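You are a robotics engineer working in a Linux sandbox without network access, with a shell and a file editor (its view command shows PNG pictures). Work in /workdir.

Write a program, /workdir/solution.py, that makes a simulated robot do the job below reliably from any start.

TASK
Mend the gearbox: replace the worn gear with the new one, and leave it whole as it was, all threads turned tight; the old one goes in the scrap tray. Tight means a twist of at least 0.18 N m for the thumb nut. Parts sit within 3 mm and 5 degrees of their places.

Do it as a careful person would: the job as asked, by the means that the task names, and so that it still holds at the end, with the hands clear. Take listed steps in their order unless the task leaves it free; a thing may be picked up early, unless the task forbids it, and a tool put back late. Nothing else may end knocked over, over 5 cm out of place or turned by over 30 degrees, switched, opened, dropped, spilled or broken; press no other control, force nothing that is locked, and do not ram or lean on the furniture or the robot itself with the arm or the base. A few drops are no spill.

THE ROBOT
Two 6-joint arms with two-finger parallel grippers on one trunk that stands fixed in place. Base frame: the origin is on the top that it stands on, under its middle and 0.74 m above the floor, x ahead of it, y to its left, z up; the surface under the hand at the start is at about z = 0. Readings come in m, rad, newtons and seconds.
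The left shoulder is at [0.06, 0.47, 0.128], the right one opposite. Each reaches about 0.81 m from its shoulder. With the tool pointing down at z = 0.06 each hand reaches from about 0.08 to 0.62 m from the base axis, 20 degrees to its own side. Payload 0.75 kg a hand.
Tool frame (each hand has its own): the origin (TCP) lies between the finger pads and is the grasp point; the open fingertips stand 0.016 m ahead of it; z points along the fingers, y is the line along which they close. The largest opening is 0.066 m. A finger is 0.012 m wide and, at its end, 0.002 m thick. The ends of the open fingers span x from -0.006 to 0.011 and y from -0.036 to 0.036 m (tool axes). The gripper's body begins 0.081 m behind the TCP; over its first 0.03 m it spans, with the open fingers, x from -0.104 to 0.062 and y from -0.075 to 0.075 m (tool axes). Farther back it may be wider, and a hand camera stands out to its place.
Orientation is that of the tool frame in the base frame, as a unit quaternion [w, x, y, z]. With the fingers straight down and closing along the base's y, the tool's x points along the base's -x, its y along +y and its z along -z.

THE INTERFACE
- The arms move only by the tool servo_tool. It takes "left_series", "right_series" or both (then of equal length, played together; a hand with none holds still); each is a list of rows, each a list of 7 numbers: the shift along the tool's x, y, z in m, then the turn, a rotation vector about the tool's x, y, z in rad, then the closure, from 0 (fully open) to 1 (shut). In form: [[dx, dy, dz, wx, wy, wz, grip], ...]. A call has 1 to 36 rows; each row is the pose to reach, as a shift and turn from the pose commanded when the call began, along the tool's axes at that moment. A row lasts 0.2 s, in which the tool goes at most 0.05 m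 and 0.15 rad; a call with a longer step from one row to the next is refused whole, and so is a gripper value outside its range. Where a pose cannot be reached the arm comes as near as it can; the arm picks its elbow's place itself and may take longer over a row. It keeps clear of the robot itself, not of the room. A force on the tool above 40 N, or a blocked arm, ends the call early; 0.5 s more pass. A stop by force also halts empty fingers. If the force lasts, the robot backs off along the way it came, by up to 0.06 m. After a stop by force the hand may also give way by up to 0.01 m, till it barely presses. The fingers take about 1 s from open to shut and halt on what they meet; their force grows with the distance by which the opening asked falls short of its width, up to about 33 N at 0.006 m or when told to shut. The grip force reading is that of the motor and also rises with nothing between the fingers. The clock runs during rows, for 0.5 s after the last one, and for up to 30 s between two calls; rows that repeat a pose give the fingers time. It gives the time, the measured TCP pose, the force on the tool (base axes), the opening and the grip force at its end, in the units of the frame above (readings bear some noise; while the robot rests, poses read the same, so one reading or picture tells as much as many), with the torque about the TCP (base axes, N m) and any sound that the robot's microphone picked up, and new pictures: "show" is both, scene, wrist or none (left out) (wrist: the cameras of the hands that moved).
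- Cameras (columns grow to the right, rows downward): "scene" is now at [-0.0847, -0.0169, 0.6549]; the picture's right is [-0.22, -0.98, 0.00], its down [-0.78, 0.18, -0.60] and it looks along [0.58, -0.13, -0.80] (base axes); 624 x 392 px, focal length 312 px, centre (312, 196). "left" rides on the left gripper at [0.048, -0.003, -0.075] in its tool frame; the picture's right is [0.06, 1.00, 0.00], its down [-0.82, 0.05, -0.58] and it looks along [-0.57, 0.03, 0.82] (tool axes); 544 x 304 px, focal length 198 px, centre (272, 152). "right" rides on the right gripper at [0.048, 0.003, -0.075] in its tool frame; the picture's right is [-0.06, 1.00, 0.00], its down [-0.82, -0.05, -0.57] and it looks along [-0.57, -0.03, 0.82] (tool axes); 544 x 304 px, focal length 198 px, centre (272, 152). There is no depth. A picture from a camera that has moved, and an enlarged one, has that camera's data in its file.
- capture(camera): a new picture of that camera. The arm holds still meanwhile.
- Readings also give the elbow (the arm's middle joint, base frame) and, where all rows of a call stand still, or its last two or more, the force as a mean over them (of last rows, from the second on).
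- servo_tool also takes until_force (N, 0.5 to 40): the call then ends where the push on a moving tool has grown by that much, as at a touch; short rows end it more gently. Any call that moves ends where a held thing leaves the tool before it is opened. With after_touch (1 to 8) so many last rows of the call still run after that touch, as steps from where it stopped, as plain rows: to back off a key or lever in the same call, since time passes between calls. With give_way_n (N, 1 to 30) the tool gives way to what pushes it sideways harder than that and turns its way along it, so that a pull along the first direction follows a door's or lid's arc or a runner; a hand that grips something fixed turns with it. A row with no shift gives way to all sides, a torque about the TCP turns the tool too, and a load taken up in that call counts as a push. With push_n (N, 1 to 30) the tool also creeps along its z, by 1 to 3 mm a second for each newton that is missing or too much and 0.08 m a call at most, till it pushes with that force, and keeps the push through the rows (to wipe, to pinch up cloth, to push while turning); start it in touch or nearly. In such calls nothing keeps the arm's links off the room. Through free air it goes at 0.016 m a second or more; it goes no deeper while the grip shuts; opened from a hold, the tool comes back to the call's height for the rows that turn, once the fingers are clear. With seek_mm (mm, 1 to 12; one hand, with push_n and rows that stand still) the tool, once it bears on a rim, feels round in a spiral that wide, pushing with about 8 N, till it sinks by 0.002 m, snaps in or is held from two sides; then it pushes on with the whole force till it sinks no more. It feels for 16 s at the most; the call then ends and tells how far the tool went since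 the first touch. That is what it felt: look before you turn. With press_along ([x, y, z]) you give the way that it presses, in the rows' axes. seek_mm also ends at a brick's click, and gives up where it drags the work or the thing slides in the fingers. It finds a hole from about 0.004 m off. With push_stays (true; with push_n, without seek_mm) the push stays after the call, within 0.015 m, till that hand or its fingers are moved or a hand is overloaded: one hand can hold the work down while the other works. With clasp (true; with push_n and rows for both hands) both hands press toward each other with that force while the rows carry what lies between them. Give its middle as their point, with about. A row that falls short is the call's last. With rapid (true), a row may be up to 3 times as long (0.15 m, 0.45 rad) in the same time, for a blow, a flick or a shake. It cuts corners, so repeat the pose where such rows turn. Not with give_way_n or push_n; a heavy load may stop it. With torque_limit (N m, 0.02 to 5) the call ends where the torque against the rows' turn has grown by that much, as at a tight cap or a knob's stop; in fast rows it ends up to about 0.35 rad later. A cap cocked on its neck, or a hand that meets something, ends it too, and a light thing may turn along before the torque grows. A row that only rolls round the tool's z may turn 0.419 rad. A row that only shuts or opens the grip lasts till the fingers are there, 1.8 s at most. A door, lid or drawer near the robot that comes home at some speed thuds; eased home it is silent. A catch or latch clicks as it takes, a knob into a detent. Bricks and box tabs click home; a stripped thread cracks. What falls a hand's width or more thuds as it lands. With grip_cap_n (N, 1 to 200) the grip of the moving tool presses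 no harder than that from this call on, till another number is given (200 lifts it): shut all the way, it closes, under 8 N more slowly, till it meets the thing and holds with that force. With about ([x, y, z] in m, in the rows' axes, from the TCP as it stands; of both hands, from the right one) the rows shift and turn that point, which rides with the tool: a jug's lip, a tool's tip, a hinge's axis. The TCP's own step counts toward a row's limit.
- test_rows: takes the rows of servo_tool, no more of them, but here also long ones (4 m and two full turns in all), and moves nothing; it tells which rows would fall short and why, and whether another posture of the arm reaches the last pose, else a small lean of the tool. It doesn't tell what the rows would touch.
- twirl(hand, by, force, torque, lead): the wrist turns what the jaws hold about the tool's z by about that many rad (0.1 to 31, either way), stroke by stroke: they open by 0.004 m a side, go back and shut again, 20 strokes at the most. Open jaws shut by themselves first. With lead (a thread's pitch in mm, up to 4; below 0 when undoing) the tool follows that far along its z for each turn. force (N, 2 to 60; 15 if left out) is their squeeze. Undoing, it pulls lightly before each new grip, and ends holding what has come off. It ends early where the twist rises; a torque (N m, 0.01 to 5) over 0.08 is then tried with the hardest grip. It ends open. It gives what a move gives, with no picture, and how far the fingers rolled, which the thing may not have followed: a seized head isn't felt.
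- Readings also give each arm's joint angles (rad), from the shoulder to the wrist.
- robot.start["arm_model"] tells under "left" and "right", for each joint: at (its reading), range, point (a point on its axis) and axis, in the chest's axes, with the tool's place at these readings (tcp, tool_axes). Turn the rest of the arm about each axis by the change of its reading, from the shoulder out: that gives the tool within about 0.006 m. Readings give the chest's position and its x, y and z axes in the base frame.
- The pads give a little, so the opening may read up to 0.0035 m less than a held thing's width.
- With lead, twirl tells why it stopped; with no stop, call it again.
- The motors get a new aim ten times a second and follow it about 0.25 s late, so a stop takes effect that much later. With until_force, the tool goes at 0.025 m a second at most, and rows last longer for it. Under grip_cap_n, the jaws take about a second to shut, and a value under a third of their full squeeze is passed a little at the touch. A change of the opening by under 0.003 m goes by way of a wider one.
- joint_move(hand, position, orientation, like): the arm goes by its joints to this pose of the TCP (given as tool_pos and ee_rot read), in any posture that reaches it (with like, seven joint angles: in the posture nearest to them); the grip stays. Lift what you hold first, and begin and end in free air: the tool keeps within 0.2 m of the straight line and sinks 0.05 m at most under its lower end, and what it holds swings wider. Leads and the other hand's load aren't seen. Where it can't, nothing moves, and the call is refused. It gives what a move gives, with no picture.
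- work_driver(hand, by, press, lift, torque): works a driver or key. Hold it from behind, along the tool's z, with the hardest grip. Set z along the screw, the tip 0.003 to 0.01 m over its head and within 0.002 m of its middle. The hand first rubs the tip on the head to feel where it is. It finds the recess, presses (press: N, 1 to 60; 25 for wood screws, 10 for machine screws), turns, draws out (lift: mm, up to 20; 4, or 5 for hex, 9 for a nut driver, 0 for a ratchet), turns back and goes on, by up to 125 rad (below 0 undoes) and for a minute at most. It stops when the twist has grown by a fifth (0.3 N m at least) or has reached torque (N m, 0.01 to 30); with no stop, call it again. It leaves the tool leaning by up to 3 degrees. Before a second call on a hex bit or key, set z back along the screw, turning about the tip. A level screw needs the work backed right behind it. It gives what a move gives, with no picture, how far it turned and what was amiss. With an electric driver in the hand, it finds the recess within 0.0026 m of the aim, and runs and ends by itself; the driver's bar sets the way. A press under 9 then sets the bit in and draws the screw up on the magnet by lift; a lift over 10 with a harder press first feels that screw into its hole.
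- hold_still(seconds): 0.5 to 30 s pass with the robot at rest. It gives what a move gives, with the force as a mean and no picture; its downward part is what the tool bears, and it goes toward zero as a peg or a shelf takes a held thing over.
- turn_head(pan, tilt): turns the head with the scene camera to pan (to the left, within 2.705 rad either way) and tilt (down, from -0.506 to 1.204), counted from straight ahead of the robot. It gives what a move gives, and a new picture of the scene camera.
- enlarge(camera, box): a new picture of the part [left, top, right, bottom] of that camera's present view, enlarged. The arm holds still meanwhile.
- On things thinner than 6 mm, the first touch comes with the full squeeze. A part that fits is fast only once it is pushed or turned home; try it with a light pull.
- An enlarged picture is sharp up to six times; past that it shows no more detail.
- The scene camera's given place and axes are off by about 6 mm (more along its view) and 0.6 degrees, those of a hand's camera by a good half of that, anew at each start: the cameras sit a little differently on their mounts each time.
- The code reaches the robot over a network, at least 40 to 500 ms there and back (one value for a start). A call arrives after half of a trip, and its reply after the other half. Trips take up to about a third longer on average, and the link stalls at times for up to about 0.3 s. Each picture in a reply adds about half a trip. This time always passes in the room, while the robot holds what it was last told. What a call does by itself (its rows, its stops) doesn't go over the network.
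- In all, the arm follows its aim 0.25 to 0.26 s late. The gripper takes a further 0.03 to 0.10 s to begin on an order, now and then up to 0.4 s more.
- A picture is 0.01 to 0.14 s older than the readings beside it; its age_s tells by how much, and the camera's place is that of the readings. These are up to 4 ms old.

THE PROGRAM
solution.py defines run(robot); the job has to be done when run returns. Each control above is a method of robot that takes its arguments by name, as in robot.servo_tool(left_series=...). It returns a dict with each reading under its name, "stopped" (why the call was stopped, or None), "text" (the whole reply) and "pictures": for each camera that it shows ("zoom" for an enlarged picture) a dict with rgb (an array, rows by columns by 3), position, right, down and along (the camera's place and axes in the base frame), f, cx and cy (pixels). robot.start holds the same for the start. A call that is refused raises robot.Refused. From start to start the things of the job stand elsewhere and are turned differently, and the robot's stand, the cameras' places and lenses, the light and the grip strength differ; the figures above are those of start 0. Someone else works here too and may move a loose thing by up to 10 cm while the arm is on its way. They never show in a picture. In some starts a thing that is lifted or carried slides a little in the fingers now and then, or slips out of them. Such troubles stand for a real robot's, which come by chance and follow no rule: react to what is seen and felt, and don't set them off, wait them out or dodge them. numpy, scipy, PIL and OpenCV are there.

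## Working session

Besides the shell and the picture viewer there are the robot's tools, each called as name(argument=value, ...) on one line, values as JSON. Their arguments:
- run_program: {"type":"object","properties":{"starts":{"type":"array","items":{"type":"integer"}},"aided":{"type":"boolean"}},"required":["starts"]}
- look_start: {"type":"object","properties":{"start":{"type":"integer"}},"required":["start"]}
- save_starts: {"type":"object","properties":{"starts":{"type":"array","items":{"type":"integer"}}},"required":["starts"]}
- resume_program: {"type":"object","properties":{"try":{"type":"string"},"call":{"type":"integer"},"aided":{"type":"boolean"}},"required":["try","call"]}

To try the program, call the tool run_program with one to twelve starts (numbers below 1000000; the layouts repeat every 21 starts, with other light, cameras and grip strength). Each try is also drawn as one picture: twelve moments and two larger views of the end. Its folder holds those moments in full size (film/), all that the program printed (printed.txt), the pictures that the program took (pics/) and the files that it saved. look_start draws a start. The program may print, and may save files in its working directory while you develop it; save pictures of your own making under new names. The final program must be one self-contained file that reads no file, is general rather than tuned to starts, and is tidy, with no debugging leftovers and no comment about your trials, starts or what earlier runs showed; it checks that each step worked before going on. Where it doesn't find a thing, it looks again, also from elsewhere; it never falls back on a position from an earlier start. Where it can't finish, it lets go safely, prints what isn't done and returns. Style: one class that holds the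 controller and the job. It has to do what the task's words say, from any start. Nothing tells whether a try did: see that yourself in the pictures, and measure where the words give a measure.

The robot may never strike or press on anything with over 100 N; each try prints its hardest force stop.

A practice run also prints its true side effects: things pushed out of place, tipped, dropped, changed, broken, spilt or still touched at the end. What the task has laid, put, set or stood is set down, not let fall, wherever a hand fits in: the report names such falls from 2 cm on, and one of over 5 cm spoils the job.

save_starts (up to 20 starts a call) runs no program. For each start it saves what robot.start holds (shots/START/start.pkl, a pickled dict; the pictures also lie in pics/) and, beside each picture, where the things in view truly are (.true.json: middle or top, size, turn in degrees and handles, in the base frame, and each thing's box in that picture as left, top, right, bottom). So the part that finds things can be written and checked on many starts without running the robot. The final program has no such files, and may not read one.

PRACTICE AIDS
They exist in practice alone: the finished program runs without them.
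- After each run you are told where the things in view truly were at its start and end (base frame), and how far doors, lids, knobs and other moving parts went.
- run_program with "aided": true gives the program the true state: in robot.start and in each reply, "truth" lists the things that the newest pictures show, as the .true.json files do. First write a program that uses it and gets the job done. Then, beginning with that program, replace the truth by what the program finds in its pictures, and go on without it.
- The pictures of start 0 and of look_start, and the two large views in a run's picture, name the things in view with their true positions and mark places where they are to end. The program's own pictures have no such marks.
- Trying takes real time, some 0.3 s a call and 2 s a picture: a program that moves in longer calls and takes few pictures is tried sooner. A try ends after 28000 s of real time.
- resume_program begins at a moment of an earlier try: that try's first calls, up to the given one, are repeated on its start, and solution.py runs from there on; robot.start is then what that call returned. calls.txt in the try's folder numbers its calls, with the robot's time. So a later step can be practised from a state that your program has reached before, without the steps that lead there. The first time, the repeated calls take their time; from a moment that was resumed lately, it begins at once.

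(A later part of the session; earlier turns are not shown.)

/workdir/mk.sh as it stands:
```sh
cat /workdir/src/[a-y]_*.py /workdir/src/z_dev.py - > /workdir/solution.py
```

```bash
cd /workdir; sed -n 300,600p src/e_job.py
```

```text
    def roll(self, to, step=0.41, sink=0.0, **options):
        """Rolls the left wrist to a joint reading; a higher one undoes the thread."""
        arm = self.arms["left"]
        turn = (to - self.q["left"][5]) * np.sign(arm["axes"][5] @ arm["tool"][:3, 2])
        shares = np.linspace(0, 1, int(abs(turn) / step) + 2)[1:]
        rows = [[0, 0, sink * share, 0, 0, turn * share, arm["closure"]] for share in shares.tolist()]
        self.note(self.robot.servo_tool(left_series=rows, **options))

    def grip_nut(self, roll, force):
        """Rolls the open hand back, centres it on the stud and grips the nut."""
        self.jaws("left", 0.042)
        self.roll(roll)
        self.set_housing(self.place["housing"])
        turn = yaw(inv(self.place["thumb nut"]) @ self.tool("left"))
        self.settle("left", self.place["thumb nut"] @ frame(PARTS["thumb nut"]["hold"], turn * UP) @ FLIP)
        self.jaws("left", 0, force=force)
        if not self.holds("left", "thumb nut"):
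            raise RuntimeError("the fingers missed the thumb nut")

    def recentre(self):
        """Looks at the gearbox again from above the nut. Gives the nut's height above its seat."""
        self.jaws("left", 0.048)
        self.roll(0)
        return self.see_fitted("thumb nut", self.see_housing((0.005, 0.003, 0.002, 0.15)))[2, 3]

    def straddle_nut(self):
        self.jaws("left", 0.048)
        self.survey_housing()
        self.travel("left", self.place["housing"] @ frame((0, 0, 0.1)) @ FLIP)
        self.see_housing()
        self.settle("left", self.place["thumb nut"] @ frame(PARTS["thumb nut"]["hold"]) @ spin(-self.turned["thumb nut"]) @ FLIP)
        self.see_housing()

    def unscrew(self):
        """Turns the nut until it has left its thread and lies loose on the stud."""
        self.straddle_nut()
        for stroke in range(8):
            self.grip_nut(-2.9 if stroke else 0, 15 if stroke else 25)
            self.roll(2.9, 0.41 if stroke else 0.2)
            self.fitted["thumb nut"] = min(0.006, self.fitted["thumb nut"] + 0.00085)
            if stroke in (0, 3, 7):
                height = self.recentre()
        self.rise("left", 0.02)
        if height < 0.0045:
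            self.fitted["thumb nut"] = max(0.0, height)
            raise RuntimeError("the thumb nut has not come loose")

    def twist(self):
        return self.reading["left_torque"][2] - np.median(self.idle_twist or [0.05])

    def tighten(self):
        """Turns the nut on in small steps. Tells whether it became tight."""
        self.grip_nut(1.5, 28)
        twists = [0.0]
        while len(twists) < 30 and (len(twists) < 8 or np.mean(twists[-3:]) > 0.06):
            self.roll(self.q["left"][5] - 0.05)
            twists.append(self.twist())
            if min(twists[-2:]) > self.TWIST - 0.02 and np.mean(twists[-2:]) > self.TWIST:
                return True
        return False

    def screw_on(self):
        """Runs the nut down the stud and turns it tight."""
        self.straddle_nut()
        for stroke in range(14):
            self.grip_nut(2.9, 10)
            if self.fitted["thumb nut"] > 0.005:
                self.trim("left", self.tool("left")[:3, 3], -0.004 * UP, lifter=1, touch=True)
            self.roll(-2.9, 0.3, 0.001, torque_limit=0.1)
            resisted = self.reading["stopped"] or self.twist() > 0.08
            if not resisted:
                self.idle_twist.append(self.reading["left_torque"][2])
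                self.fitted["thumb nut"] = max(0.0, self.fitted["thumb nut"] - 0.0009)
            if resisted or stroke % 3 == 2:
                self.fitted["thumb nut"] = float(np.clip(self.recentre(), 0, 0.006))
            if resisted and self.fitted["thumb nut"] < 0.003 and self.tighten():
                self.recentre()
                self.rise("left", 0.03)
                return
        raise RuntimeError("the thumb nut does not become tight")

    # ---------------------------------------------------------------- putting parts in

    def height(self):
        """How far the held part is above its seat."""
        return apply(inv(self.seat(self.held["left"][0])), self.carried("left")[:3, 3])[2]

    def over_seat(self, height):
        """The tool's pose that has the held part at this height above its seat."""
        name, grasp = self.held["left"]
        pose = self.seat(name, height)
        turn = yaw(inv(self.place["housing"]) @ pose @ inv(grasp))
        if name != "double gear" or abs(turn) > 0.6:
            pose = pose @ spin(wrap(turn, PARTS[name]["pitch"]) - turn)
        return pose @ inv(grasp)

    def bore(self):
        """The mouth of the held part's bore, in the tool frame."""
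        name, grasp = self.held["left"]
        return apply(grasp, (0, 0, 0.043 if name == "cover" else 0))

    def align(self, height, aside=(0, 0, 0)):
        """Centres the held part over its shaft, or over a point a little aside of it."""
        for _ in range(3):
            self.settle("left", shifted(self.over_seat(height), aside), self.bore(), 0.0028)
            self.see_grasp("left")
            if self.held["left"][0] != "cover":
                self.see_housing()
            miss = apply(self.over_seat(height), self.bore()) + aside - apply(self.tool("left"), self.bore())
            if norm(miss[:2]) < 0.001:
                return

    def lower(self, height):
        """Lowers the held part along its shaft towards a height, and gives the height that it reaches.

        A short way is left to the shoulder, whose turn moves the tool almost straight down."""
        name, way = self.held["left"][0], (height - self.height()) * UP
        if norm(way) < 0.02:
            self.trim("left", apply(self.tool("left"), self.bore()), way, lifter=1, touch=True)
        else:
            self.slide("left", shifted(self.tool("left"), way), 0.006, touch=True)
        if not self.holds("left", name):
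            raise RuntimeError(f"the {name} has left the fingers")
        return self.height()

    def enter(self, name):
        """Gets the held part's bore onto its shaft. Where it lands on the tip, it is lifted and tried again."""
        entry = PARTS[name]["entry"]
        for way in ((0, 0), (0, 0), (1, 0), (-1, 0), (0, 1), (0, -1), (2, 0), (-2, 0)):
            self.align(entry + 0.006, 0.0013 * self.place["housing"][:3, :2] @ way)
            if any(self.lower(entry - 0.008) < entry - 0.0035 for _ in range(2)):
                return
            self.rise("left", entry + 0.008 - self.height(), 0.008)
        raise RuntimeError(f"the {name} does not go onto its shaft")

    def mesh(self, name):
        """Presses the held gear down. Where its teeth land on those of its neighbours, it is lifted and turned."""
        for turn in np.diff((0, 1, -1, 0.5, -0.5, 2, -2, 1.5, -1.5, 0.25, -0.75)) * PARTS[name]["pitch"]:
            if self.lower(-0.005) < 0.004:
                return
            self.rise("left", 0.007, 0.004)
            self.trim("left", apply(self.tool("left"), self.bore()), np.zeros(3), turn)
        raise RuntimeError(f"the {name} does not mesh")

    def glance_at_housing(self):
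        """Looks past the cover, which hides the housing from above, whether the housing still stands where it did."""
        known = self.place["housing"]
        self.travel("left", shifted(self.over_seat(0.08), apply(spin(yaw(known)), (0.03, -0.09, 0))))
        self.see_housing((0.008, 0.005, 0.002, 0.06))
        if norm((self.place["housing"] - known)[:2, 3]) < 0.005:
            self.set_housing(known)

    def fit(self, name):
        """Slides the held part onto its shaft, down to its seat; the nut, as far as its thread."""
        if name == "cover":
            self.glance_at_housing()
        self.travel("left", self.over_seat(0.085 - PARTS[name]["seat"][2]))
        self.see_grasp("left")
        if name == "cover":
            self.align(0.04)
        else:
            self.see_housing((0.008, 0.005, 0.002, 0.06))
        self.enter(name)
        if name == "thumb nut":
            self.lower(0.002)
        elif name == "cover":
            self.lower(-0.005)
        else:
            self.mesh(name)
        height = self.height()
        self.release("left")
        self.fitted[name] = 0.006 if name == "thumb nut" else height * (height > 0.004)
        self.set_housing(self.place["housing"])

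    # ---------------------------------------------------------------- the job

    def bring_into_reach(self):
        if not self.in_reach(self.place["housing"]):
            self.move_housing(self.working_place())
        if not self.in_reach(self.place["housing"]):
            raise RuntimeError("the gearbox is out of reach")

    def take_out(self, name):
        if name not in self.place and "left" not in self.held:
            self.seek(name)
        if name in self.fitted or "left" in self.held:
            self.pick("left", name)
            self.park(relay=name == "worn gear")

    def put_in(self, name):
        highest = 0.008 if name == "thumb nut" else 0.003
        if name not in self.place and "left" not in self.held:
            self.seek(name)
        if self.fitted.get(name, 1.0) > highest:
            self.pick("left", name)
            self.fit(name)
        pose = self.see_fitted(name, self.see_housing() if name == "double gear" else self.survey_housing())
        if pose[2, 3] > highest or name == "cover" and abs(yaw(pose)) > 0.06:
            self.fitted[name] = max(pose[2, 3], highest + 0.0001)
            raise RuntimeError(f"the {name} does not sit in its place")

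    def scrap(self):
        """Lays the worn gear into the tray, with the hand that has more room there."""
        name = "worn gear"
        if not self.held:
            for hand in self.HANDS:
                self.retire(hand)
            self.look_again("cup", "tray", name)
        for thing in ("tray", name):
            if thing not in self.place and not (self.held and thing == name):
                self.locate(thing)
        hand = max(self.HANDS, key=lambda hand: self.tray_pose(hand)[0] + 0.004 * (hand == "left"))
        if hand == "right" and hand not in self.held:
            if self.held or self.right_hand_room(self.place[name][:3, 3]) < 0.003:
                self.pick("left", name)
                self.park(relay=True)
            self.retire("left")
        hand = next(iter(self.held), hand)
        self.pick(hand, name)
        self.lay_in_tray(hand)
        spot = apply(self.place.pop(name), 0.005 * UP) * (1, 1, 0) + 0.003 * UP
        pose, share = self.identify(hand, name, spot)
        if share < 0.35 or np.any(np.abs(apply(inv(self.place["tray"]), pose[:3, 3])) > (0.045, 0.035, 0.02)):
            raise RuntimeError("the worn gear was not seen in the tray")
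        self.retire(hand)

    def recover(self):
        """Takes stock of what the hands hold, and lifts them clear."""
        for hand in self.HANDS:
            if hand in self.held and not self.holds(hand, self.held[hand][0]):
                self.slipped[self.held[hand][0]] = self.carried(hand)
                del self.held[hand]
            if hand not in self.held and self.arms[hand]["closure"] == 1:
                self.jaws(hand, max(self.gap(hand), 0.02) + 0.016)
            lowest = (self.carried(hand) if hand in self.held else self.tool(hand) @ frame(0.016 * UP))[2, 3]
            if lowest < 0.08:
                raised = self.lifted(hand, self.q[hand], self.tool(hand)[2, 3] + 0.084 - lowest)
                self.slide(hand, self.tool(hand, raised), 0.01)

    def attempt(self, step, *arguments):
        """Runs a step, and after any trouble takes stock and runs it again."""
        for tries_left in range(4, -1, -1):
            try:
                return step(*arguments)
            except (RuntimeError, self.robot.Refused) as trouble:
                if not tries_left:
                    raise
                print(f"Trying again, as {trouble}.")
                self.recover()

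    def give_up(self):
        """Sets down what the hands hold and takes them away."""
        for hand in self.HANDS:
            try:
                self.recover()
                if hand in self.held and hand == "left":
                    self.park()
                elif hand in self.held:
                    self.touch_down(hand, self.standing(hand, self.tool(hand)[:3, 3] * (1, 1, 0)))
                    self.release(hand)
                self.retire(hand)
            except (RuntimeError, self.robot.Refused) as trouble:
                print(f"The {hand} hand stays where it is, as {trouble}.")

    def put_back(self):
        if norm((self.place["housing"] - self.first_place)[:2, 3]) > 0.02:
            self.move_housing(self.first_place)

    def run(self):
        steps = [("finding the things", self.survey), ("bringing the gearbox into reach", self.bring_into_reach),
                 ("undoing the thumb nut", self.unscrew)]
        steps += [(f"taking out the {name}", self.take_out, name)
                  for name in ("thumb nut", "cover", "double gear", "worn gear")]
        steps += [(f"putting in the {name}", self.put_in, name)
                  for name in ("new gear", "double gear", "cover", "thumb nut")]
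        steps += [("tightening the thumb nut", self.screw_on), ("putting the gearbox back", self.put_back),
                  ("scrapping the worn gear", self.scrap)]
        for done, (_, *step) in enumerate(steps):
            try:
                self.attempt(*step)
            except (RuntimeError, self.robot.Refused) as trouble:
                self.give_up()
                print(f"Stopped, as {trouble}. Not done: {', '.join(step[0] for step in steps[done:])}.")
                return
        print("The gearbox is mended and tight, and the worn gear lies in the scrap tray.")
```

```bash
cd /workdir; sh mk.sh < tools/full.txt; python -m py_compile solution.py && echo ok
```

```text
ok
```

run_program(starts=[0,34], aided=true)

```text
start 0: the program ran to its end; ended at 615 s after 392 calls; force stops 0; side effects: none; picture: runs/025_start0/film.png
truly, at the start (base frame, m): gear middle [0.204, 0.034, 0.013], turned -172.0 degrees; gear cover middle [0.389, 0.049, 0.035], turned 135.0 degrees; thumb nut middle [0.389, 0.049, 0.066], turned 135.0 degrees; scrap tray top [0.541, -0.136, 0.004], turned 118.0 degrees; paper cup middle [0.279, -0.039, 0.056], turned 120.0 degrees; leaflet middle [0.202, -0.226, 0.133], turned 136.0 degrees; drive housing middle [0.418, 0.02, 0.036], turned 135.0 degrees; scrap tray middle [0.541, -0.136, 0.014], turned 118.0 degrees
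truly, at the end (base frame, m): gear cover middle [0.389, 0.049, 0.035], turned 135.0 degrees; thumb nut middle [0.389, 0.049, 0.066], turned 74.0 degrees; worn gear middle [0.543, -0.136, 0.017], turned 59.0 degrees; scrap tray top [0.541, -0.136, 0.004], turned 118.0 degrees; leaflet middle [0.202, -0.226, 0.133], turned 136.0 degrees
Trying again, as the left arm was stopped on its way.
Trying again, as the double gear is not where it was seen.
The gearbox is mended and tight, and the worn gear lies in the scrap tray.

start 34: the program ran to its end; ended at 697 s after 445 calls; force stops 0; side effects: none; picture: runs/025_start34/film.png
truly, at the start (base frame, m): gear middle [0.488, 0.042, 0.013], turned -129.0 degrees; gear cover middle [0.354, 0.014, 0.035], turned 135.0 degrees; thumb nut middle [0.354, 0.014, 0.066], turned 135.0 degrees; scrap tray top [0.54, -0.19, 0.004], turned 168.0 degrees; paper cup middle [0.244, -0.074, 0.056], turned 120.0 degrees; drive housing middle [0.383, -0.015, 0.036], turned 135.0 degrees; leaflet middle [0.132, -0.245, 0.133], turned 148.0 degrees; scrap tray middle [0.54, -0.19, 0.014], turned 168.0 degrees
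truly, at the end (base frame, m): gear cover middle [0.354, 0.014, 0.035], turned 135.0 degrees; thumb nut middle [0.354, 0.015, 0.066], turned 70.0 degrees; worn gear middle [0.544, -0.186, 0.017], turned 21.0 degrees; scrap tray top [0.54, -0.19, 0.004], turned 168.0 degrees; leaflet middle [0.162, -0.236, 0.133], turned 138.0 degrees; scrap tray middle [0.54, -0.19, 0.014], turned 168.0 degrees
Trying again, as the worn gear has left the fingers.
Trying again, as the left arm was stopped on its way.
The gearbox is mended and tight, and the worn gear lies in the scrap tray.
```

```bash
cd /workdir; for s in 0 34; do echo == $s; grep -E "STEP|TROUBLE|STOP|seen| at |sound|heard|tray_pose" runs/025_start$s/log.txt | cut -c1-170 | grep -v roll; done
```

```text
== 0
#0 t0 STEP survey
#17 t47 STEP bring_into_reach
#17 t47 STEP unscrew
#33 t68    seen thumb nut [-0.27  0.01  0.32] [0.02 0.08 0.91]
#51 t102    seen thumb nut [-0.12  0.05  3.31] [0.17 0.09 5.71]
#77 t152    seen thumb nut [0.17 0.17 6.02] [ 0.07  0.08 10.18]
#78 t154 STEP take_out thumb nut
#81 t158    seen thumb nut [0.23 0.03 5.85] [0.03 0.07 9.79]
#95 t175 STEP take_out cover
#98 t180    seen cover [-0.53 -0.03 -0.15] [-0.03 -0.41  0.03]
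#112 t200 STEP take_out double gear
#115 t204    seen double gear [ 0.64 -0.01 -0.72] [ 0.04 -0.58  0.24]
   #129 STOP stopped in row 15 (left hand): the held thing left the tool; the commanded pose is now the measured one
   #129 ['heard: thud']
#129 t224 TROUBLE RuntimeError('the left arm was stopped on its way')
#130 t225 STEP take_out double gear
#133 t229 STEP take_out worn gear
#136 t237    seen worn gear [ 0.14 -0.06  0.23] [-0.04 -0.04  8.2 ]
#150 t262 STEP put_in new gear
#174 t293    at new gear [-0.93  0.13 23.04] [  1.08  -1.46 -98.36] F [-2.5, 2.6, 0.3] T [-0.02, -0.01, 0.03]
#175 t295    at new gear [-2.79 -0.02 18.12] [  0.49  -0.6  -98.37] F [-8.5, 11.7, 22.5] T [0.29, 0.13, 0.01]
#178 t300    at new gear [-2.07 -0.59  0.14] [  0.56  -1.09 -82.25] F [-5.2, 7.1, 5.0] T [0.09, 0.05, 0.02]
#183 t305    seen new gear [0.34 0.05 0.63] [ 0.06 -0.13  5.63]
#183 t305 STEP put_in double gear
#186 t309 TROUBLE RuntimeError('the double gear is not where it was seen')
#187 t315 STEP put_in double gear
#208 t346    at double gear [ 0.59 -0.39 41.69] [  1.88  -1.54 -98.14] F [-2.8, 3.0, -0.6] T [-0.01, -0.01, -0.01]
#209 t349    at double gear [ 0.73 -0.75 -1.2 ] [  1.84  -1.66 -98.26] F [-1.2, 3.2, 10.4] T [0.06, 0.06, 0.03]
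#213 t352    seen double gear [ 0.39 -0.12 -0.97] [ 0.03 -0.21  0.08]
#213 t352 STEP put_in cover
#234 t380    at cover [1.38 0.13 6.04] [ 0.05 -1.21  0.22] F [-2.0, 1.7, -1.4] T [0.03, -0.04, 0.01]
#235 t381    at cover [-0.05 -0.09 -0.46] [ 0.07 -1.57  0.58] F [-1.2, 1.5, 6.4] T [-0.21, 0.01, 0.13]
#240 t387    seen cover [0.15 0.   0.09] [-0.    0.06  0.01]
#240 t387 STEP put_in thumb nut
#267 t416    at thumb nut [ 0.33 -0.95  6.39] [-0.41 -1.19  0.12] F [-4.2, 6.1, 4.2] T [-0.12, -0.01, 0.05]
#268 t417    at thumb nut [ 0.37 -0.97  6.29] [-0.49 -1.33  0.16] F [-4.9, 4.9, 6.2] T [-0.22, 0.07, 0.04]
#273 t422    seen thumb nut [-0.08 -0.32  5.75] [-0.06 -0.03  0.19]
#273 t422 STEP screw_on
#305 t474    seen thumb nut [-0.1  -0.3   3.18] [ 0.04  0.01 -2.86]
#320 t511    seen thumb nut [-0.05 -0.33  0.42] [ 0.03  0.05 -4.58]
   #324 STOP stopped in row 13 (left hand): the torque grew by the amount asked; the commanded pose is now the measured one
#327 t522    seen thumb nut [ 0.07 -0.34 -0.12] [  0.02   0.01 -10.81]
#347 t539    seen thumb nut [-0.06 -0.28  0.03] [ 0.04 -0.1   3.79]
#348 t541 STEP put_back
#348 t541 STEP scrap
#353 t546    tray_pose left -1000 False
#353 t546    tray_pose right 25 23
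#379 t588    tray_pose right 26 23
#383 t598    tray_pose right 26 23
== 34
#0 t0 STEP survey
#17 t46 STEP bring_into_reach
#17 t46 STEP unscrew
#39 t72    seen thumb nut [-0.14 -0.08  0.58] [ 0.05 -0.06  0.85]
#58 t108    seen thumb nut [-0.1  -0.12  3.36] [ 0.01 -0.01  5.7 ]
#79 t153    seen thumb nut [-0.19  0.16  6.43] [-0.01 -0.06  8.05]
#80 t155 STEP take_out thumb nut
#83 t158    seen thumb nut [-0.36  0.29  6.14] [-0.01 -0.1   7.81]
#98 t176 STEP take_out cover
#101 t180    seen cover [-0.01 -0.03  0.04] [-0.04 -0.05 -0.01]
#120 t205 STEP take_out double gear
#123 t208    seen double gear [ 0.54  0.01 -0.85] [ 0.02 -0.36 -0.06]
#141 t233 STEP take_out worn gear
#144 t236    seen worn gear [ 0.27 -0.06  0.55] [-0.06 -0.08  8.13]
   #150 STOP stopped in row 9 (left hand): the held thing left the tool; the commanded pose is now the measured one
#150 t244 TROUBLE RuntimeError('the worn gear has left the fingers')
#152 t247 STEP take_out worn gear
#157 t251    seen worn gear [0.09 0.03 0.32] [ 0.06 -0.02  5.97]
#175 t278 STEP put_in new gear
#198 t309    at new gear [-2.24  1.24 32.64] [  -0.13   -0.13 -147.23] F [-2.3, 5.0, 10.2] T [0.1, 0.0, 0.02]
#199 t311    at new gear [-4.48  2.29 32.55] [  -0.71    0.23 -147.37] F [-1.9, 2.4, 10.0] T [0.13, 0.01, 0.06]
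#206 t317    at new gear [-3.08  1.15 32.42] [   2.05   -0.94 -146.17] F [-1.7, 2.6, 6.6] T [0.11, 0.06, 0.02]
#207 t319    at new gear [-5.31  2.3  32.67] [   1.65   -0.47 -146.46] F [-2.1, 2.1, 6.4] T [0.12, 0.03, 0.06]
#217 t328    at new gear [ 1.54  0.15 23.45] [   0.56   -0.15 -147.01] F [0.7, 0.6, -0.2] T [0.05, 0.0, 0.05]
#218 t330    at new gear [1.5  0.43 1.2 ] [   0.53   -0.16 -147.23] F [-2.6, 5.7, 12.4] T [0.16, 0.09, -0.03]
#223 t335    seen new gear [0.32 0.1  1.16] [-0.1  -0.1   0.28]
#223 t335 STEP put_in double gear
#244 t366    at double gear [ 2.12  0.09 42.37] [-0.78 -1.48  0.28] F [-2.9, 3.4, 0.2] T [0.01, 0.01, 0.02]
#245 t368    at double gear [ 2.53  0.44 -0.1 ] [-0.78 -1.65  0.05] F [-1.6, 3.5, 9.0] T [0.12, 0.05, -0.03]
#249 t372    seen double gear [ 0.32 -0.27 -0.82] [-0.07 -0.31  0.24]
#249 t372 STEP put_in cover
#273 t401    at cover [ 1.14 -0.37  5.64] [-0.1  -1.38  0.01] F [-2.3, 2.3, -1.5] T [-0.01, -0.02, 0.07]
#274 t402    at cover [-0.49  0.26 -0.27] [-0.09 -1.37  0.1 ] F [-1.8, 2.5, 3.6] T [-0.16, -0.04, 0.09]
#279 t408    seen cover [-0.34  0.03 -0.06] [ 0.06 -0.25  0.03]
#279 t408 STEP put_in thumb nut
   #291 STOP stopped in row 10 (left hand): the held thing left the tool; the commanded pose is now the measured one
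#291 t425 TROUBLE RuntimeError('the left arm was stopped on its way')
#292 t426 STEP put_in thumb nut
#335 t495    at thumb nut [0.13 0.14 5.99] [   1.55   -1.22 -120.15] F [-4.2, 3.6, 2.2] T [-0.18, -0.04, 0.04]
#336 t496    at thumb nut [0.12 0.1  6.03] [   1.52   -1.36 -120.25] F [-2.8, 2.8, 8.4] T [0.02, 0.08, 0.05]
#341 t500    seen thumb nut [0.35 0.09 5.92] [ 0.03  0.14 -0.47]
#341 t500 STEP screw_on
#375 t556    seen thumb nut [-0.12  0.19  3.11] [ 0.07  0.03 -4.55]
#396 t600    seen thumb nut [0.19 0.16 0.68] [ 0.1  -0.09 -4.75]
   #401 STOP stopped in row 13 (left hand): the torque grew by the amount asked; the commanded pose is now the measured one
#404 t614    seen thumb nut [-0.22  0.1   0.08] [-0.03  0.06 12.36]
#415 t625    seen thumb nut [0.11 0.03 0.27] [-0.   -0.03  2.75]
#416 t627 STEP put_back
#416 t627 STEP scrap
#421 t632    tray_pose left -1000 False
#421 t632    tray_pose right 30 0
#433 t661    tray_pose right 30 0
#437 t670    tray_pose right 30 0
```

View /workdir/runs/025_start0/film.png

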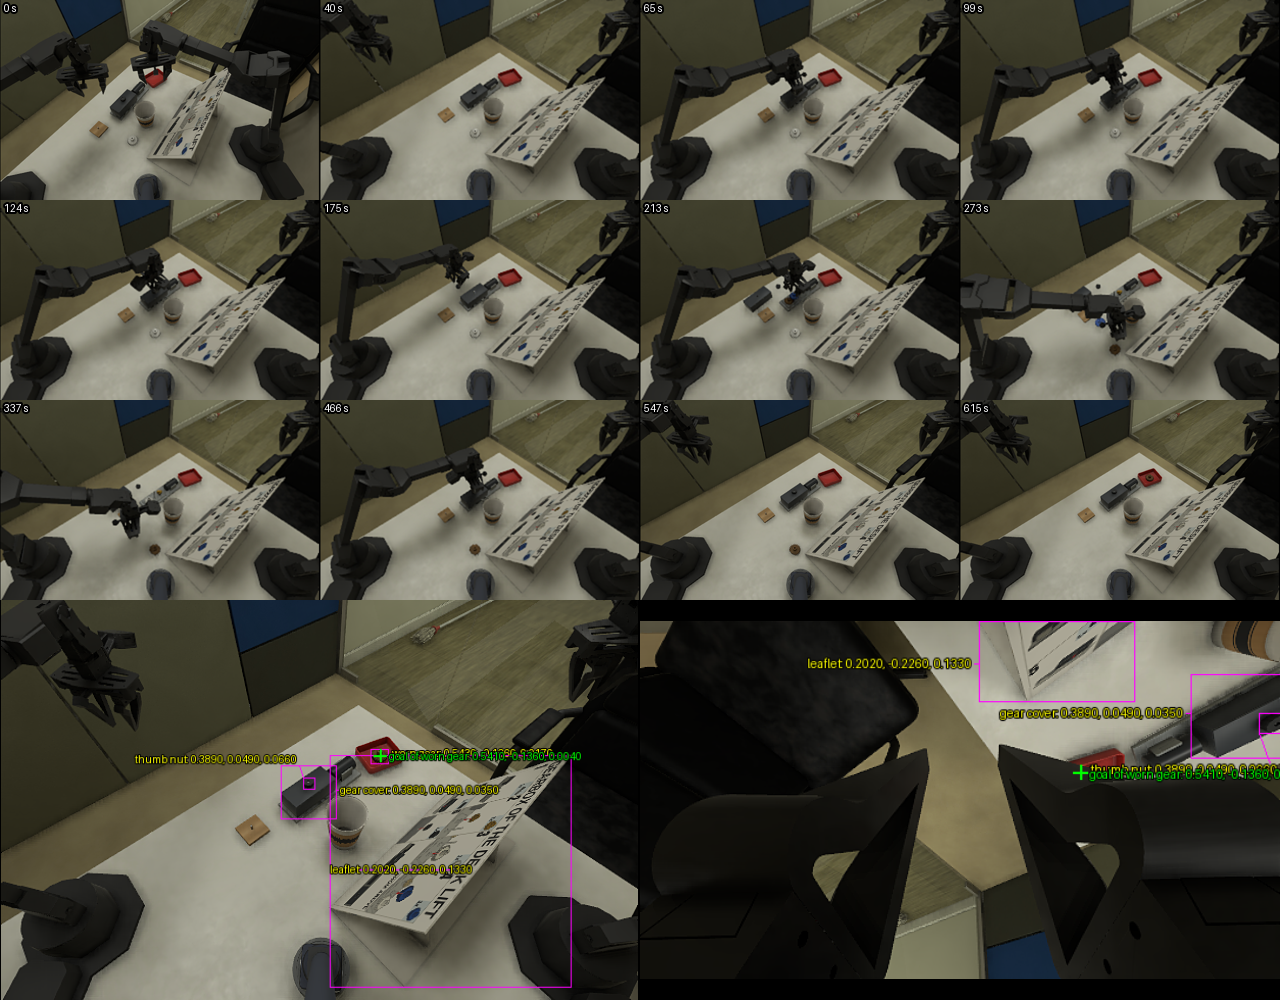

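View /workdir/runs/025_start34/film.png

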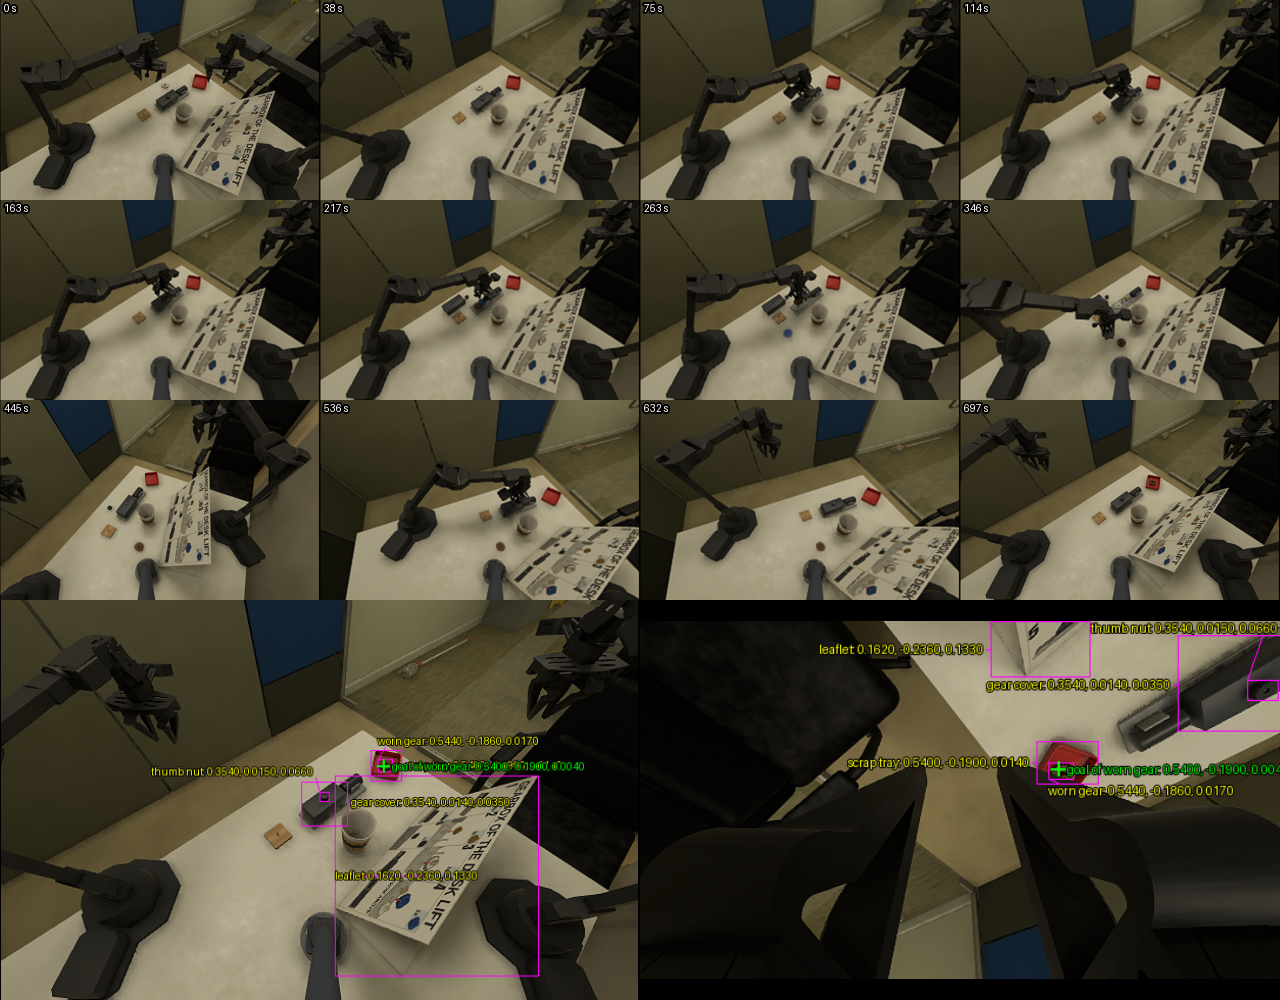

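```bash
cd /workdir; sed -n '1,40p' runs/025_start34/log.txt | cut -c1-170; echo ...; awk '/STEP scrap/{f=1} f' runs/025_start34/log.txt | cut -c1-170
```

```text
#0 t0 STEP survey
#1 t1    route left 126 top 240 to [390.1  408.81 240.  ]
#4 t6    fit  [ 2.45 -2.45 -2.64] [ 0.14  0.06 -0.28] 0.68
#4 t6    fit  [ 2.35 -2.28 -2.09] [ 0.06  0.08 -0.18] 0.63
#4 t6    fit  [ 2.46 -2.46 -2.68] [ 0.14  0.06 -0.29] 0.67
#5 t9    route right 126 top 340 to [ 390.1  -408.99  340.  ]
#8 t12    fit  [-1.6   0.84 -1.09] [ 0.08  0.05 -0.07] 0.83
#10 t12    identify scene leaflet [ -62.38 -177.33] [-142.75 -235.18   -0.63] 25 tilt 0 0.59
#11 t12    identify scene gearbox [355.36  -1.64] [355.36  10.42 -10.52] 135 tilt 1 0.82
#12 t12    identify scene tray [ 530.55 -187.8 ] [ 538.17 -194.05   -7.1 ] 168 tilt 0 0.81
#13 t12    identify scene block [246.86 135.95] [249.9  137.62   1.21] 45 tilt 0 0.98
#14 t12    identify scene cup [213.97 -70.5 ] [239.14 -76.99  -1.65] 0 tilt 0 0.73
#15 t12    identify scene new gear [473.34  35.51] [480.29  37.08   0.26] -6 tilt 0 0.85
#15 t12    route left 29 top 242 to [327.26  38.88 105.  ]
#17 t46    fit housing [11.37  1.65  4.23] [ 6.35 -1.79  2.73] 0.97
      truth drive housing [0.383, -0.015, 0.036] 135.0 0
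      truth thumb nut [0.354, 0.014, 0.066] 135.0 0
      truth gear cover [0.354, 0.014, 0.035] 135.0 0
      truth gear [0.488, 0.042, 0.013] -129.0 0
      truth paper cup [0.244, -0.074, 0.056] 120.0 0
#17 t46 STEP bring_into_reach
      truth drive housing [0.383, -0.015, 0.036] 135.0 0
      truth thumb nut [0.354, 0.014, 0.066] 135.0 0
      truth gear cover [0.354, 0.014, 0.035] 135.0 0
      truth gear [0.488, 0.042, 0.013] -129.0 0
      truth paper cup [0.244, -0.074, 0.056] 120.0 0
#17 t46 STEP unscrew
#18 t48    route left 1000 top 107 to [321.98  46.88 107.33]
#20 t49    fit housing [-0.48  0.06 -0.53] [ 0.77 -0.48 -0.09] 0.88
#20 t49    route left 26 top 116 to [350.65  17.7  101.36]
#22 t51    fit housing [ 0.43 -0.17 -0.05] [ 0.01 -0.01  0.01] 0.93
#28 t58    settle 6 [-0.29  0.13 -3.05] [0.11 0.18 0.01]
#29 t58    fit housing [-0.41  0.11  0.21] [ 0.01 -0.01  0.14] 0.93
#34 t63    settle 3 [-0.77 -0.11  1.08] [0.02 0.26 0.08]
#36 t68    roll 2.9 2.879 gap 0.0246 F [0.8, -0.6, 3.2] T [0.14, 0.1, -0.05] at [ 0.96 -0.03 78.77]
#39 t72    fit housing [0.28 0.01 0.09] [ 0.01 -0.    0.15] 0.95
#39 t72    fit thumb nut [-0.15 -0.09 -2.27] [ 0.05 -0.06  0.85] 0.74
#39 t72    seen thumb nut [-0.14 -0.08  0.58] [ 0.05 -0.06  0.85]
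#45 t79    settle 4 [-0.01  0.68  0.63] [0.2  0.06 0.14]
#47 t85    roll 2.9 2.885 gap 0.0248 F [-0.3, 0.8, 0.2] T [-0.09, 0.09, -0.05] at [ 0.77 -0.35 79.74]
...
#416 t627 STEP scrap
#416 t627    route left 29 top 240 to [390.1  408.81 240.  ]
#419 t632    identify scene cup [208.01 -62.53] [233.13 -69.16  -0.92] 0 tilt 0 0.7
#420 t632    identify scene worn gear [110.89  15.93] [110.68  14.81  -0.31] 0 tilt 0 0.85
#421 t632    identify scene tray [ 524.56 -181.77] [ 519.89 -183.82    5.13] 167 tilt 1 0.84
#421 t632    tray_pose left -1000 False
#421 t632    tray_pose right 30 0
#422 t643    route right 28 top 346 to [116.2    7.91  79.  ]
#425 t651    fit worn gear [-5.59 -0.38  1.69] [-0.23 -0.13  2.67] 0.71
#425 t651    route right 1000 top 80 to [119.76  12.69  50.7 ]
#427 t654    fit worn gear [-0.33 -0.01 -0.  ] [ 0.05  0.07 -0.09] 0.67
#429 t656    settle 2 [-0.26  0.21 -0.9 ] [-0.05  0.06 -0.14]
#430 t656    fit worn gear [ 0.18 -0.   -0.5 ] [-0.09 -0.01 -0.05] 0.71
#430 t656    settle 0 [-0.17  0.06 -0.4 ] [-0.1   0.14 -0.15]
#433 t661    fit worn gear held [-0.13  0.14  0.19] [ 0.34  0.22 -0.01] 0.85
#433 t661    grasp worn gear [ 2.07 -0.   28.41] axis [-0.16  0.03] gap 0.0145
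#433 t661    tray_pose right 30 0
#433 t661    route right 26 top 163 to [ 534.47 -185.18   72.48]
#436 t670    fit worn gear held [ 0.24 -0.09 -0.36] [ 0.11 -0.19  0.1 ] 0.78
#436 t670    grasp worn gear [ 1.79  0.1  28.77] axis [-0.06 -0.16] gap 0.0145
#437 t670    fit tray [-7.04  0.11  3.94] [-0.32  0.2  -0.01] 0.85
#437 t670    tray_pose right 30 0
#437 t670    route right 1000 top 73 to [ 541.3  -186.86   72.84]
#439 t672    fit worn gear held [-0.13 -0.05  0.06] [-0.32  0.48 -0.38] 0.82
#439 t672    grasp worn gear [ 1.94 -0.15 28.71] axis [-0.29  0.37] gap 0.0145
#444 t679    identify right worn gear [ 543.26 -186.11] [ 542.91 -185.83    6.22] -3 tilt 2 0.68
#444 t679    route right 50 top 340 to [ 390.1  -408.99  340.  ]
      truth drive housing [0.383, -0.015, 0.036] 135.0 0
      truth thumb nut [0.354, 0.015, 0.066] 70.0 0
      truth gear cover [0.354, 0.014, 0.035] 135.0 0
      truth blue double gear [0.354, 0.015, 0.036] 135.0 0
      truth worn gear [0.544, -0.186, 0.017] 21.0 0
      truth gear [0.329, 0.038, 0.031] -124.0 0
      truth paper cup [0.244, -0.074, 0.056] 120.0 0
```

```bash
cd /workdir; awk '/STEP take_out double gear/{f=1} /at double gear/{f=0} f' runs/025_start0/log.txt | grep -v truth | cut -c1-170; awk '/STEP scrap/{f=1} f' runs/025_start0/log.txt | cut -c1-170
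```

```text
#112 t200 STEP take_out double gear
#113 t202    route left 32 top 105 to [361.04  79.18 105.18]
#115 t204    fit housing [-0.13 -0.5   0.04] [-0.06  0.73 -0.01] 0.78
#115 t204    fit double gear [ 0.37 -0.03 -2.73] [ 0.04 -0.58  0.24] 0.75
#115 t204    seen double gear [ 0.64 -0.01 -0.72] [ 0.04 -0.58  0.24]
#115 t204    route left 22 top 110 to [391.6   50.72  79.61]
#117 t207    fit housing [-0.1   0.89  0.09] [-0.    0.01  0.05] 0.72
#118 t208    settle 1 [-0.4  -0.08 -0.42] [0.04 0.17 0.02]
#119 t208    fit housing [ 0.57 -0.59  0.49] [0.   0.02 0.01] 0.69
#124 t214    settle 5 [-0.69 -0.1  -0.61] [ 0.31  0.2  -0.09]
#127 t219    fit double gear held [0.32 0.09 0.34] [-0.23 -0.49 -0.38] 0.86
#127 t219    grasp double gear [ 2.02 -0.09 40.66] axis [-0.24 -0.09] gap 0.0169
#128 t219    route left 20 top 131 to [214.9  130.39  55.66]
   #129 STOP stopped in row 15 (left hand): the held thing left the tool; the commanded pose is now the measured one
   #129 ['heard: thud']
#129 t224 TROUBLE RuntimeError('the left arm was stopped on its way')
#130 t225 STEP take_out double gear
#130 t225    route left 67 top 240 to [390.   408.99 240.  ]
#133 t229    identify scene double gear [248.74 104.45] [253.85 106.47  -4.07] -3 tilt 1 0.84
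#133 t229 STEP take_out worn gear
#134 t232    route left 34 top 240 to [360.6   79.81 105.66]
#136 t237    fit housing [-0.78 -0.34 -0.31] [-0.03  0.54 -0.08] 0.82
#136 t237    fit worn gear [ 0.13 -0.05 -1.77] [-0.04 -0.04  8.2 ] 0.74
#136 t237    seen worn gear [ 0.14 -0.06  0.23] [-0.04 -0.04  8.2 ]
#136 t237    route left 1000 top 97 to [367.02  74.24  67.24]
#138 t240    fit housing [ 0.2  -0.12  0.78] [-0.    0.02  0.16] 0.77
#139 t241    settle 1 [ 0.47 -0.    1.27] [-0.28 -0.1   0.28]
#140 t241    fit housing [ 0.3  -0.37 -0.28] [0.   0.01 0.08] 0.73
#140 t241    settle 0 [ 0.48 -0.43  1.55] [-0.28 -0.09  0.2 ]
#143 t245    fit worn gear held [0.34 0.09 1.52] [-0.16 -0.23 -0.22] 0.77
#143 t245    grasp worn gear [ 3.1  -0.07 28.52] axis [-0.36 -0.2 ] gap 0.0149
#144 t245    route left 23 top 164 to [130.63  31.15  43.54]
#146 t256    fit worn gear held [-0.12  0.   -0.18] [ 0.03  0.05 -0.02] 0.77
#146 t256    grasp worn gear [ 2.97 -0.06 28.71] axis [-0.31 -0.18] gap 0.0149
#150 t262 STEP put_in new gear
#151 t263    route left 19 top 74 to [204.08  38.57  73.72]
#153 t267    fit new gear [-5.95  2.4   5.53] [ 0.37 -0.02  1.63] 0.75
#153 t267    route left 1000 top 71 to [206.05  35.34  49.22]
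#155 t271    fit new gear [-0.08  0.18  0.69] [-0.2  -0.25  0.07] 0.79
#157 t274    settle 2 [ 0.08 -0.34 -0.25] [-0.08 -0.21  0.32]
#158 t274    fit new gear [ 0.12 -0.34 -0.08] [-0.12 -0.08  0.15] 0.85
#158 t274    settle 0 [-0.11 -0.07 -0.17] [ 0.02 -0.1   0.3 ]
#161 t278    fit new gear held [-0.16  0.98 -0.19] [-0.03  0.22 -2.28] 0.84
#161 t278    grasp new gear [ 1.94 -0.23 28.91] axis [0.26 0.28] gap 0.0148
#161 t278    route left 21 top 163 to [367.04  74.95 114.63]
#163 t283    fit new gear held [ 0.11 -0.17 -0.38] [ 0.2  -0.23  0.12] 0.84
#163 t283    grasp new gear [ 1.81 -0.07 29.29] axis [0.08 0.03] gap 0.0148
#164 t283    fit housing [-0.5   0.48  0.41] [-0.    0.   -0.19] 0.84
#168 t288    settle 4 [ 0.04 -0.5  -1.08] [-0.07  0.01 -0.13]
#169 t288    fit new gear held [ 0.04 -0.22 -0.35] [ 0.15 -0.13  0.11] 0.79
#169 t288    grasp new gear [ 1.62 -0.01 29.64] axis [-0.06 -0.11] gap 0.0148
#170 t288    fit housing [ 0.81  0.03 -0.02] [-0.    0.01  0.17] 0.73
#171 t290    settle 1 [-0.24  0.6  -1.39] [ 0.51  0.38 -0.19]
#172 t290    fit new gear held [0.   0.04 0.  ] [ 0.09 -0.03 -0.11] 0.83
#172 t290    grasp new gear [ 1.69  0.   29.64] axis [-0.15 -0.14] gap 0.0147
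#173 t290    fit housing [ 0.33  0.03 -0.29] [-0.    0.01 -0.12] 0.72
#174 t293    at new gear [-0.93  0.13 23.04] [  1.08  -1.46 -98.36] F [-2.5, 2.6, 0.3] T [-0.02, -0.01, 0.03]
#175 t295    at new gear [-2.79 -0.02 18.12] [  0.49  -0.6  -98.37] F [-8.5, 11.7, 22.5] T [0.29, 0.13, 0.01]
#178 t300    at new gear [-2.07 -0.59  0.14] [  0.56  -1.09 -82.25] F [-5.2, 7.1, 5.0] T [0.09, 0.05, 0.02]
#181 t303    route left 1000 top 106 to [360.27  80.51 105.8 ]
#183 t305    fit housing [-0.85  0.16  0.02] [ 0.04  0.59 -0.07] 0.8
#183 t305    fit new gear [ 0.31  0.03 -1.37] [ 0.06 -0.13  5.63] 0.89
#183 t305    seen new gear [0.34 0.05 0.63] [ 0.06 -0.13  5.63]
#183 t305 STEP put_in double gear
#184 t307    route left 35 top 108 to [248.45 110.82  87.52]
#186 t309    fit double gear [16.92 22.55  3.07] [ 0.33  0.   -2.24] 0.04
#186 t309    fit double gear [-21.24  15.12  -0.58] [ 0.11  0.09 -1.25] 0.04
#186 t309    fit double gear [-25.15  -1.46  -3.15] [ 0.55 -0.28 -2.13] 0.05
#186 t309 TROUBLE RuntimeError('the double gear is not where it was seen')
#187 t315 STEP put_in double gear
#187 t315    route left 63 top 240 to [390.   408.99 240.  ]
#190 t320    identify scene double gear [192.69 121.84] [196.47 124.53  -3.44] 13 tilt 1 0.82
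#191 t323    route left 50 top 239 to [194.57 132.34  88.05]
#193 t328    fit double gear [-5.74  3.    3.43] [ 0.84 -0.48  1.47] 0.67
#193 t328    route left 1000 top 84 to [191.49 124.03  61.52]
#195 t330    fit double gear [ 0.35  0.18 -0.16] [-0.12 -0.    0.05] 0.71
#197 t333    settle 2 [ 0.29 -0.01 -0.36] [ 0.21  0.21 -0.07]
#198 t333    fit double gear [0.29 0.21 0.12] [0.13 0.   0.11] 0.71
#198 t333    settle 0 [ 0.05 -0.25 -0.48] [ 0.08  0.18 -0.12]
#201 t337    fit double gear held [-0.15  0.06  0.12] [ 0.16 -0.1  -0.04] 0.87
#201 t337    grasp double gear [ 2.17  0.   41.01] axis [-0.   -0.25] gap 0.017
#201 t337    route left 21 top 132 to [391.2   51.01 126.65]
#203 t342    fit double gear held [-0.02  0.14  0.16] [-0.03 -0.09  0.14] 0.84
#203 t342    grasp double gear [ 2.3   0.04 40.85] axis [ 0.03 -0.34] gap 0.017
#204 t342    fit housing [-0.37  0.94  0.2 ] [-0.    0.01 -0.09] 0.69
#205 t344    settle 1 [ 0.16 -0.05  1.9 ] [0.21 0.47 0.21]
#206 t344    fit double gear held [ 0.01 -0.07 -0.09] [-0.03  0.1  -0.08] 0.84
#206 t344    grasp double gear [ 2.22 -0.01 40.94] axis [ 0.05 -0.24] gap 0.017
#207 t344    fit housing [0.5  0.2  1.09] [-0.01 -0.    0.1 ] 0.72
#348 t541 STEP scrap
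#348 t541    route left 27 top 240 to [390.   408.99 240.  ]
#351 t546    identify scene worn gear [136.72  33.52] [138.57  32.87  -3.07] 7 tilt 0 0.8
#352 t546    identify scene tray [ 534.66 -129.12] [ 544.8  -132.31   -6.65] 118 tilt 1 0.79
#353 t546    identify scene cup [259.31 -31.49] [282.53 -35.86  -0.73] 0 tilt 0 0.79
#353 t546    tray_pose left -1000 False
#353 t546    tray_pose right 25 23
#354 t557    route right 29 top 343 to [131.13  24.64  79.  ]
#357 t565    fit worn gear [ 1.95  6.46 -8.86] [ 1.53 -0.77 -2.98] 0.68
#357 t565    route right 1000 top 81 to [126.79  34.31  40.13]
#359 t568    fit worn gear [-1.03 -1.13 -0.01] [ 0.03  0.32 -0.02] 0.66
#367 t576    settle 8 [0.65 1.32 4.52] [ 3.01 -0.21  0.28]
#368 t576    fit worn gear [ 1.08 -1.05  0.02] [ 0.01 -0.07  0.13] 0.74
#376 t584    settle 8 [0.38 1.84 4.12] [ 3.16 -0.66  0.34]
#379 t588    fit worn gear held [ 3.16  1.55 -0.12] [-0.9  -2.41  0.28] 0.77
#379 t588    grasp worn gear [ 3.09  2.65 33.49] axis [-0.79 -0.12] gap 0.0146
#379 t588    tray_pose right 26 23
#379 t588    route right 19 top 175 to [ 531.58 -135.36   84.8 ]
#382 t598    fit worn gear held [-0.07 -0.08 -0.78] [-0.72 -0.54 -5.72] 0.75
#382 t598    grasp worn gear [ 2.95  2.42 34.27] axis [-0.05  0.39] gap 0.014
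#383 t598    fit tray [-4.88 -8.35 -7.3 ] [-1.21  0.28 -0.16] 0.67
#383 t598    tray_pose right 26 23
#383 t598    route right 1000 top 86 to [ 541.23 -135.96   85.61]
#385 t600    fit worn gear held [-1.26  0.47 -2.85] [ 0.98  2.34 -1.67] 0.79
#385 t600    grasp worn gear [ 4.93  2.59 37.1 ] axis [-2.56  0.05] gap 0.014
#391 t608    identify right worn gear [ 551.11 -128.65] [ 545.59 -129.93   -0.63] 0 tilt 2 0.7
#391 t608    route right 46 top 340 to [ 390.   -408.81  340.  ]
      truth drive housing [0.418, 0.02, 0.036] 135.0 0
      truth thumb nut [0.389, 0.049, 0.066] 74.0 0
      truth gear cover [0.389, 0.049, 0.035] 135.0 0
      truth blue double gear [0.389, 0.05, 0.036] 135.0 0
      truth worn gear [0.543, -0.136, 0.017] 59.0 0
      truth gear [0.365, 0.073, 0.031] -141.0 0
      truth paper cup [0.279, -0.039, 0.056] 120.0 0
```

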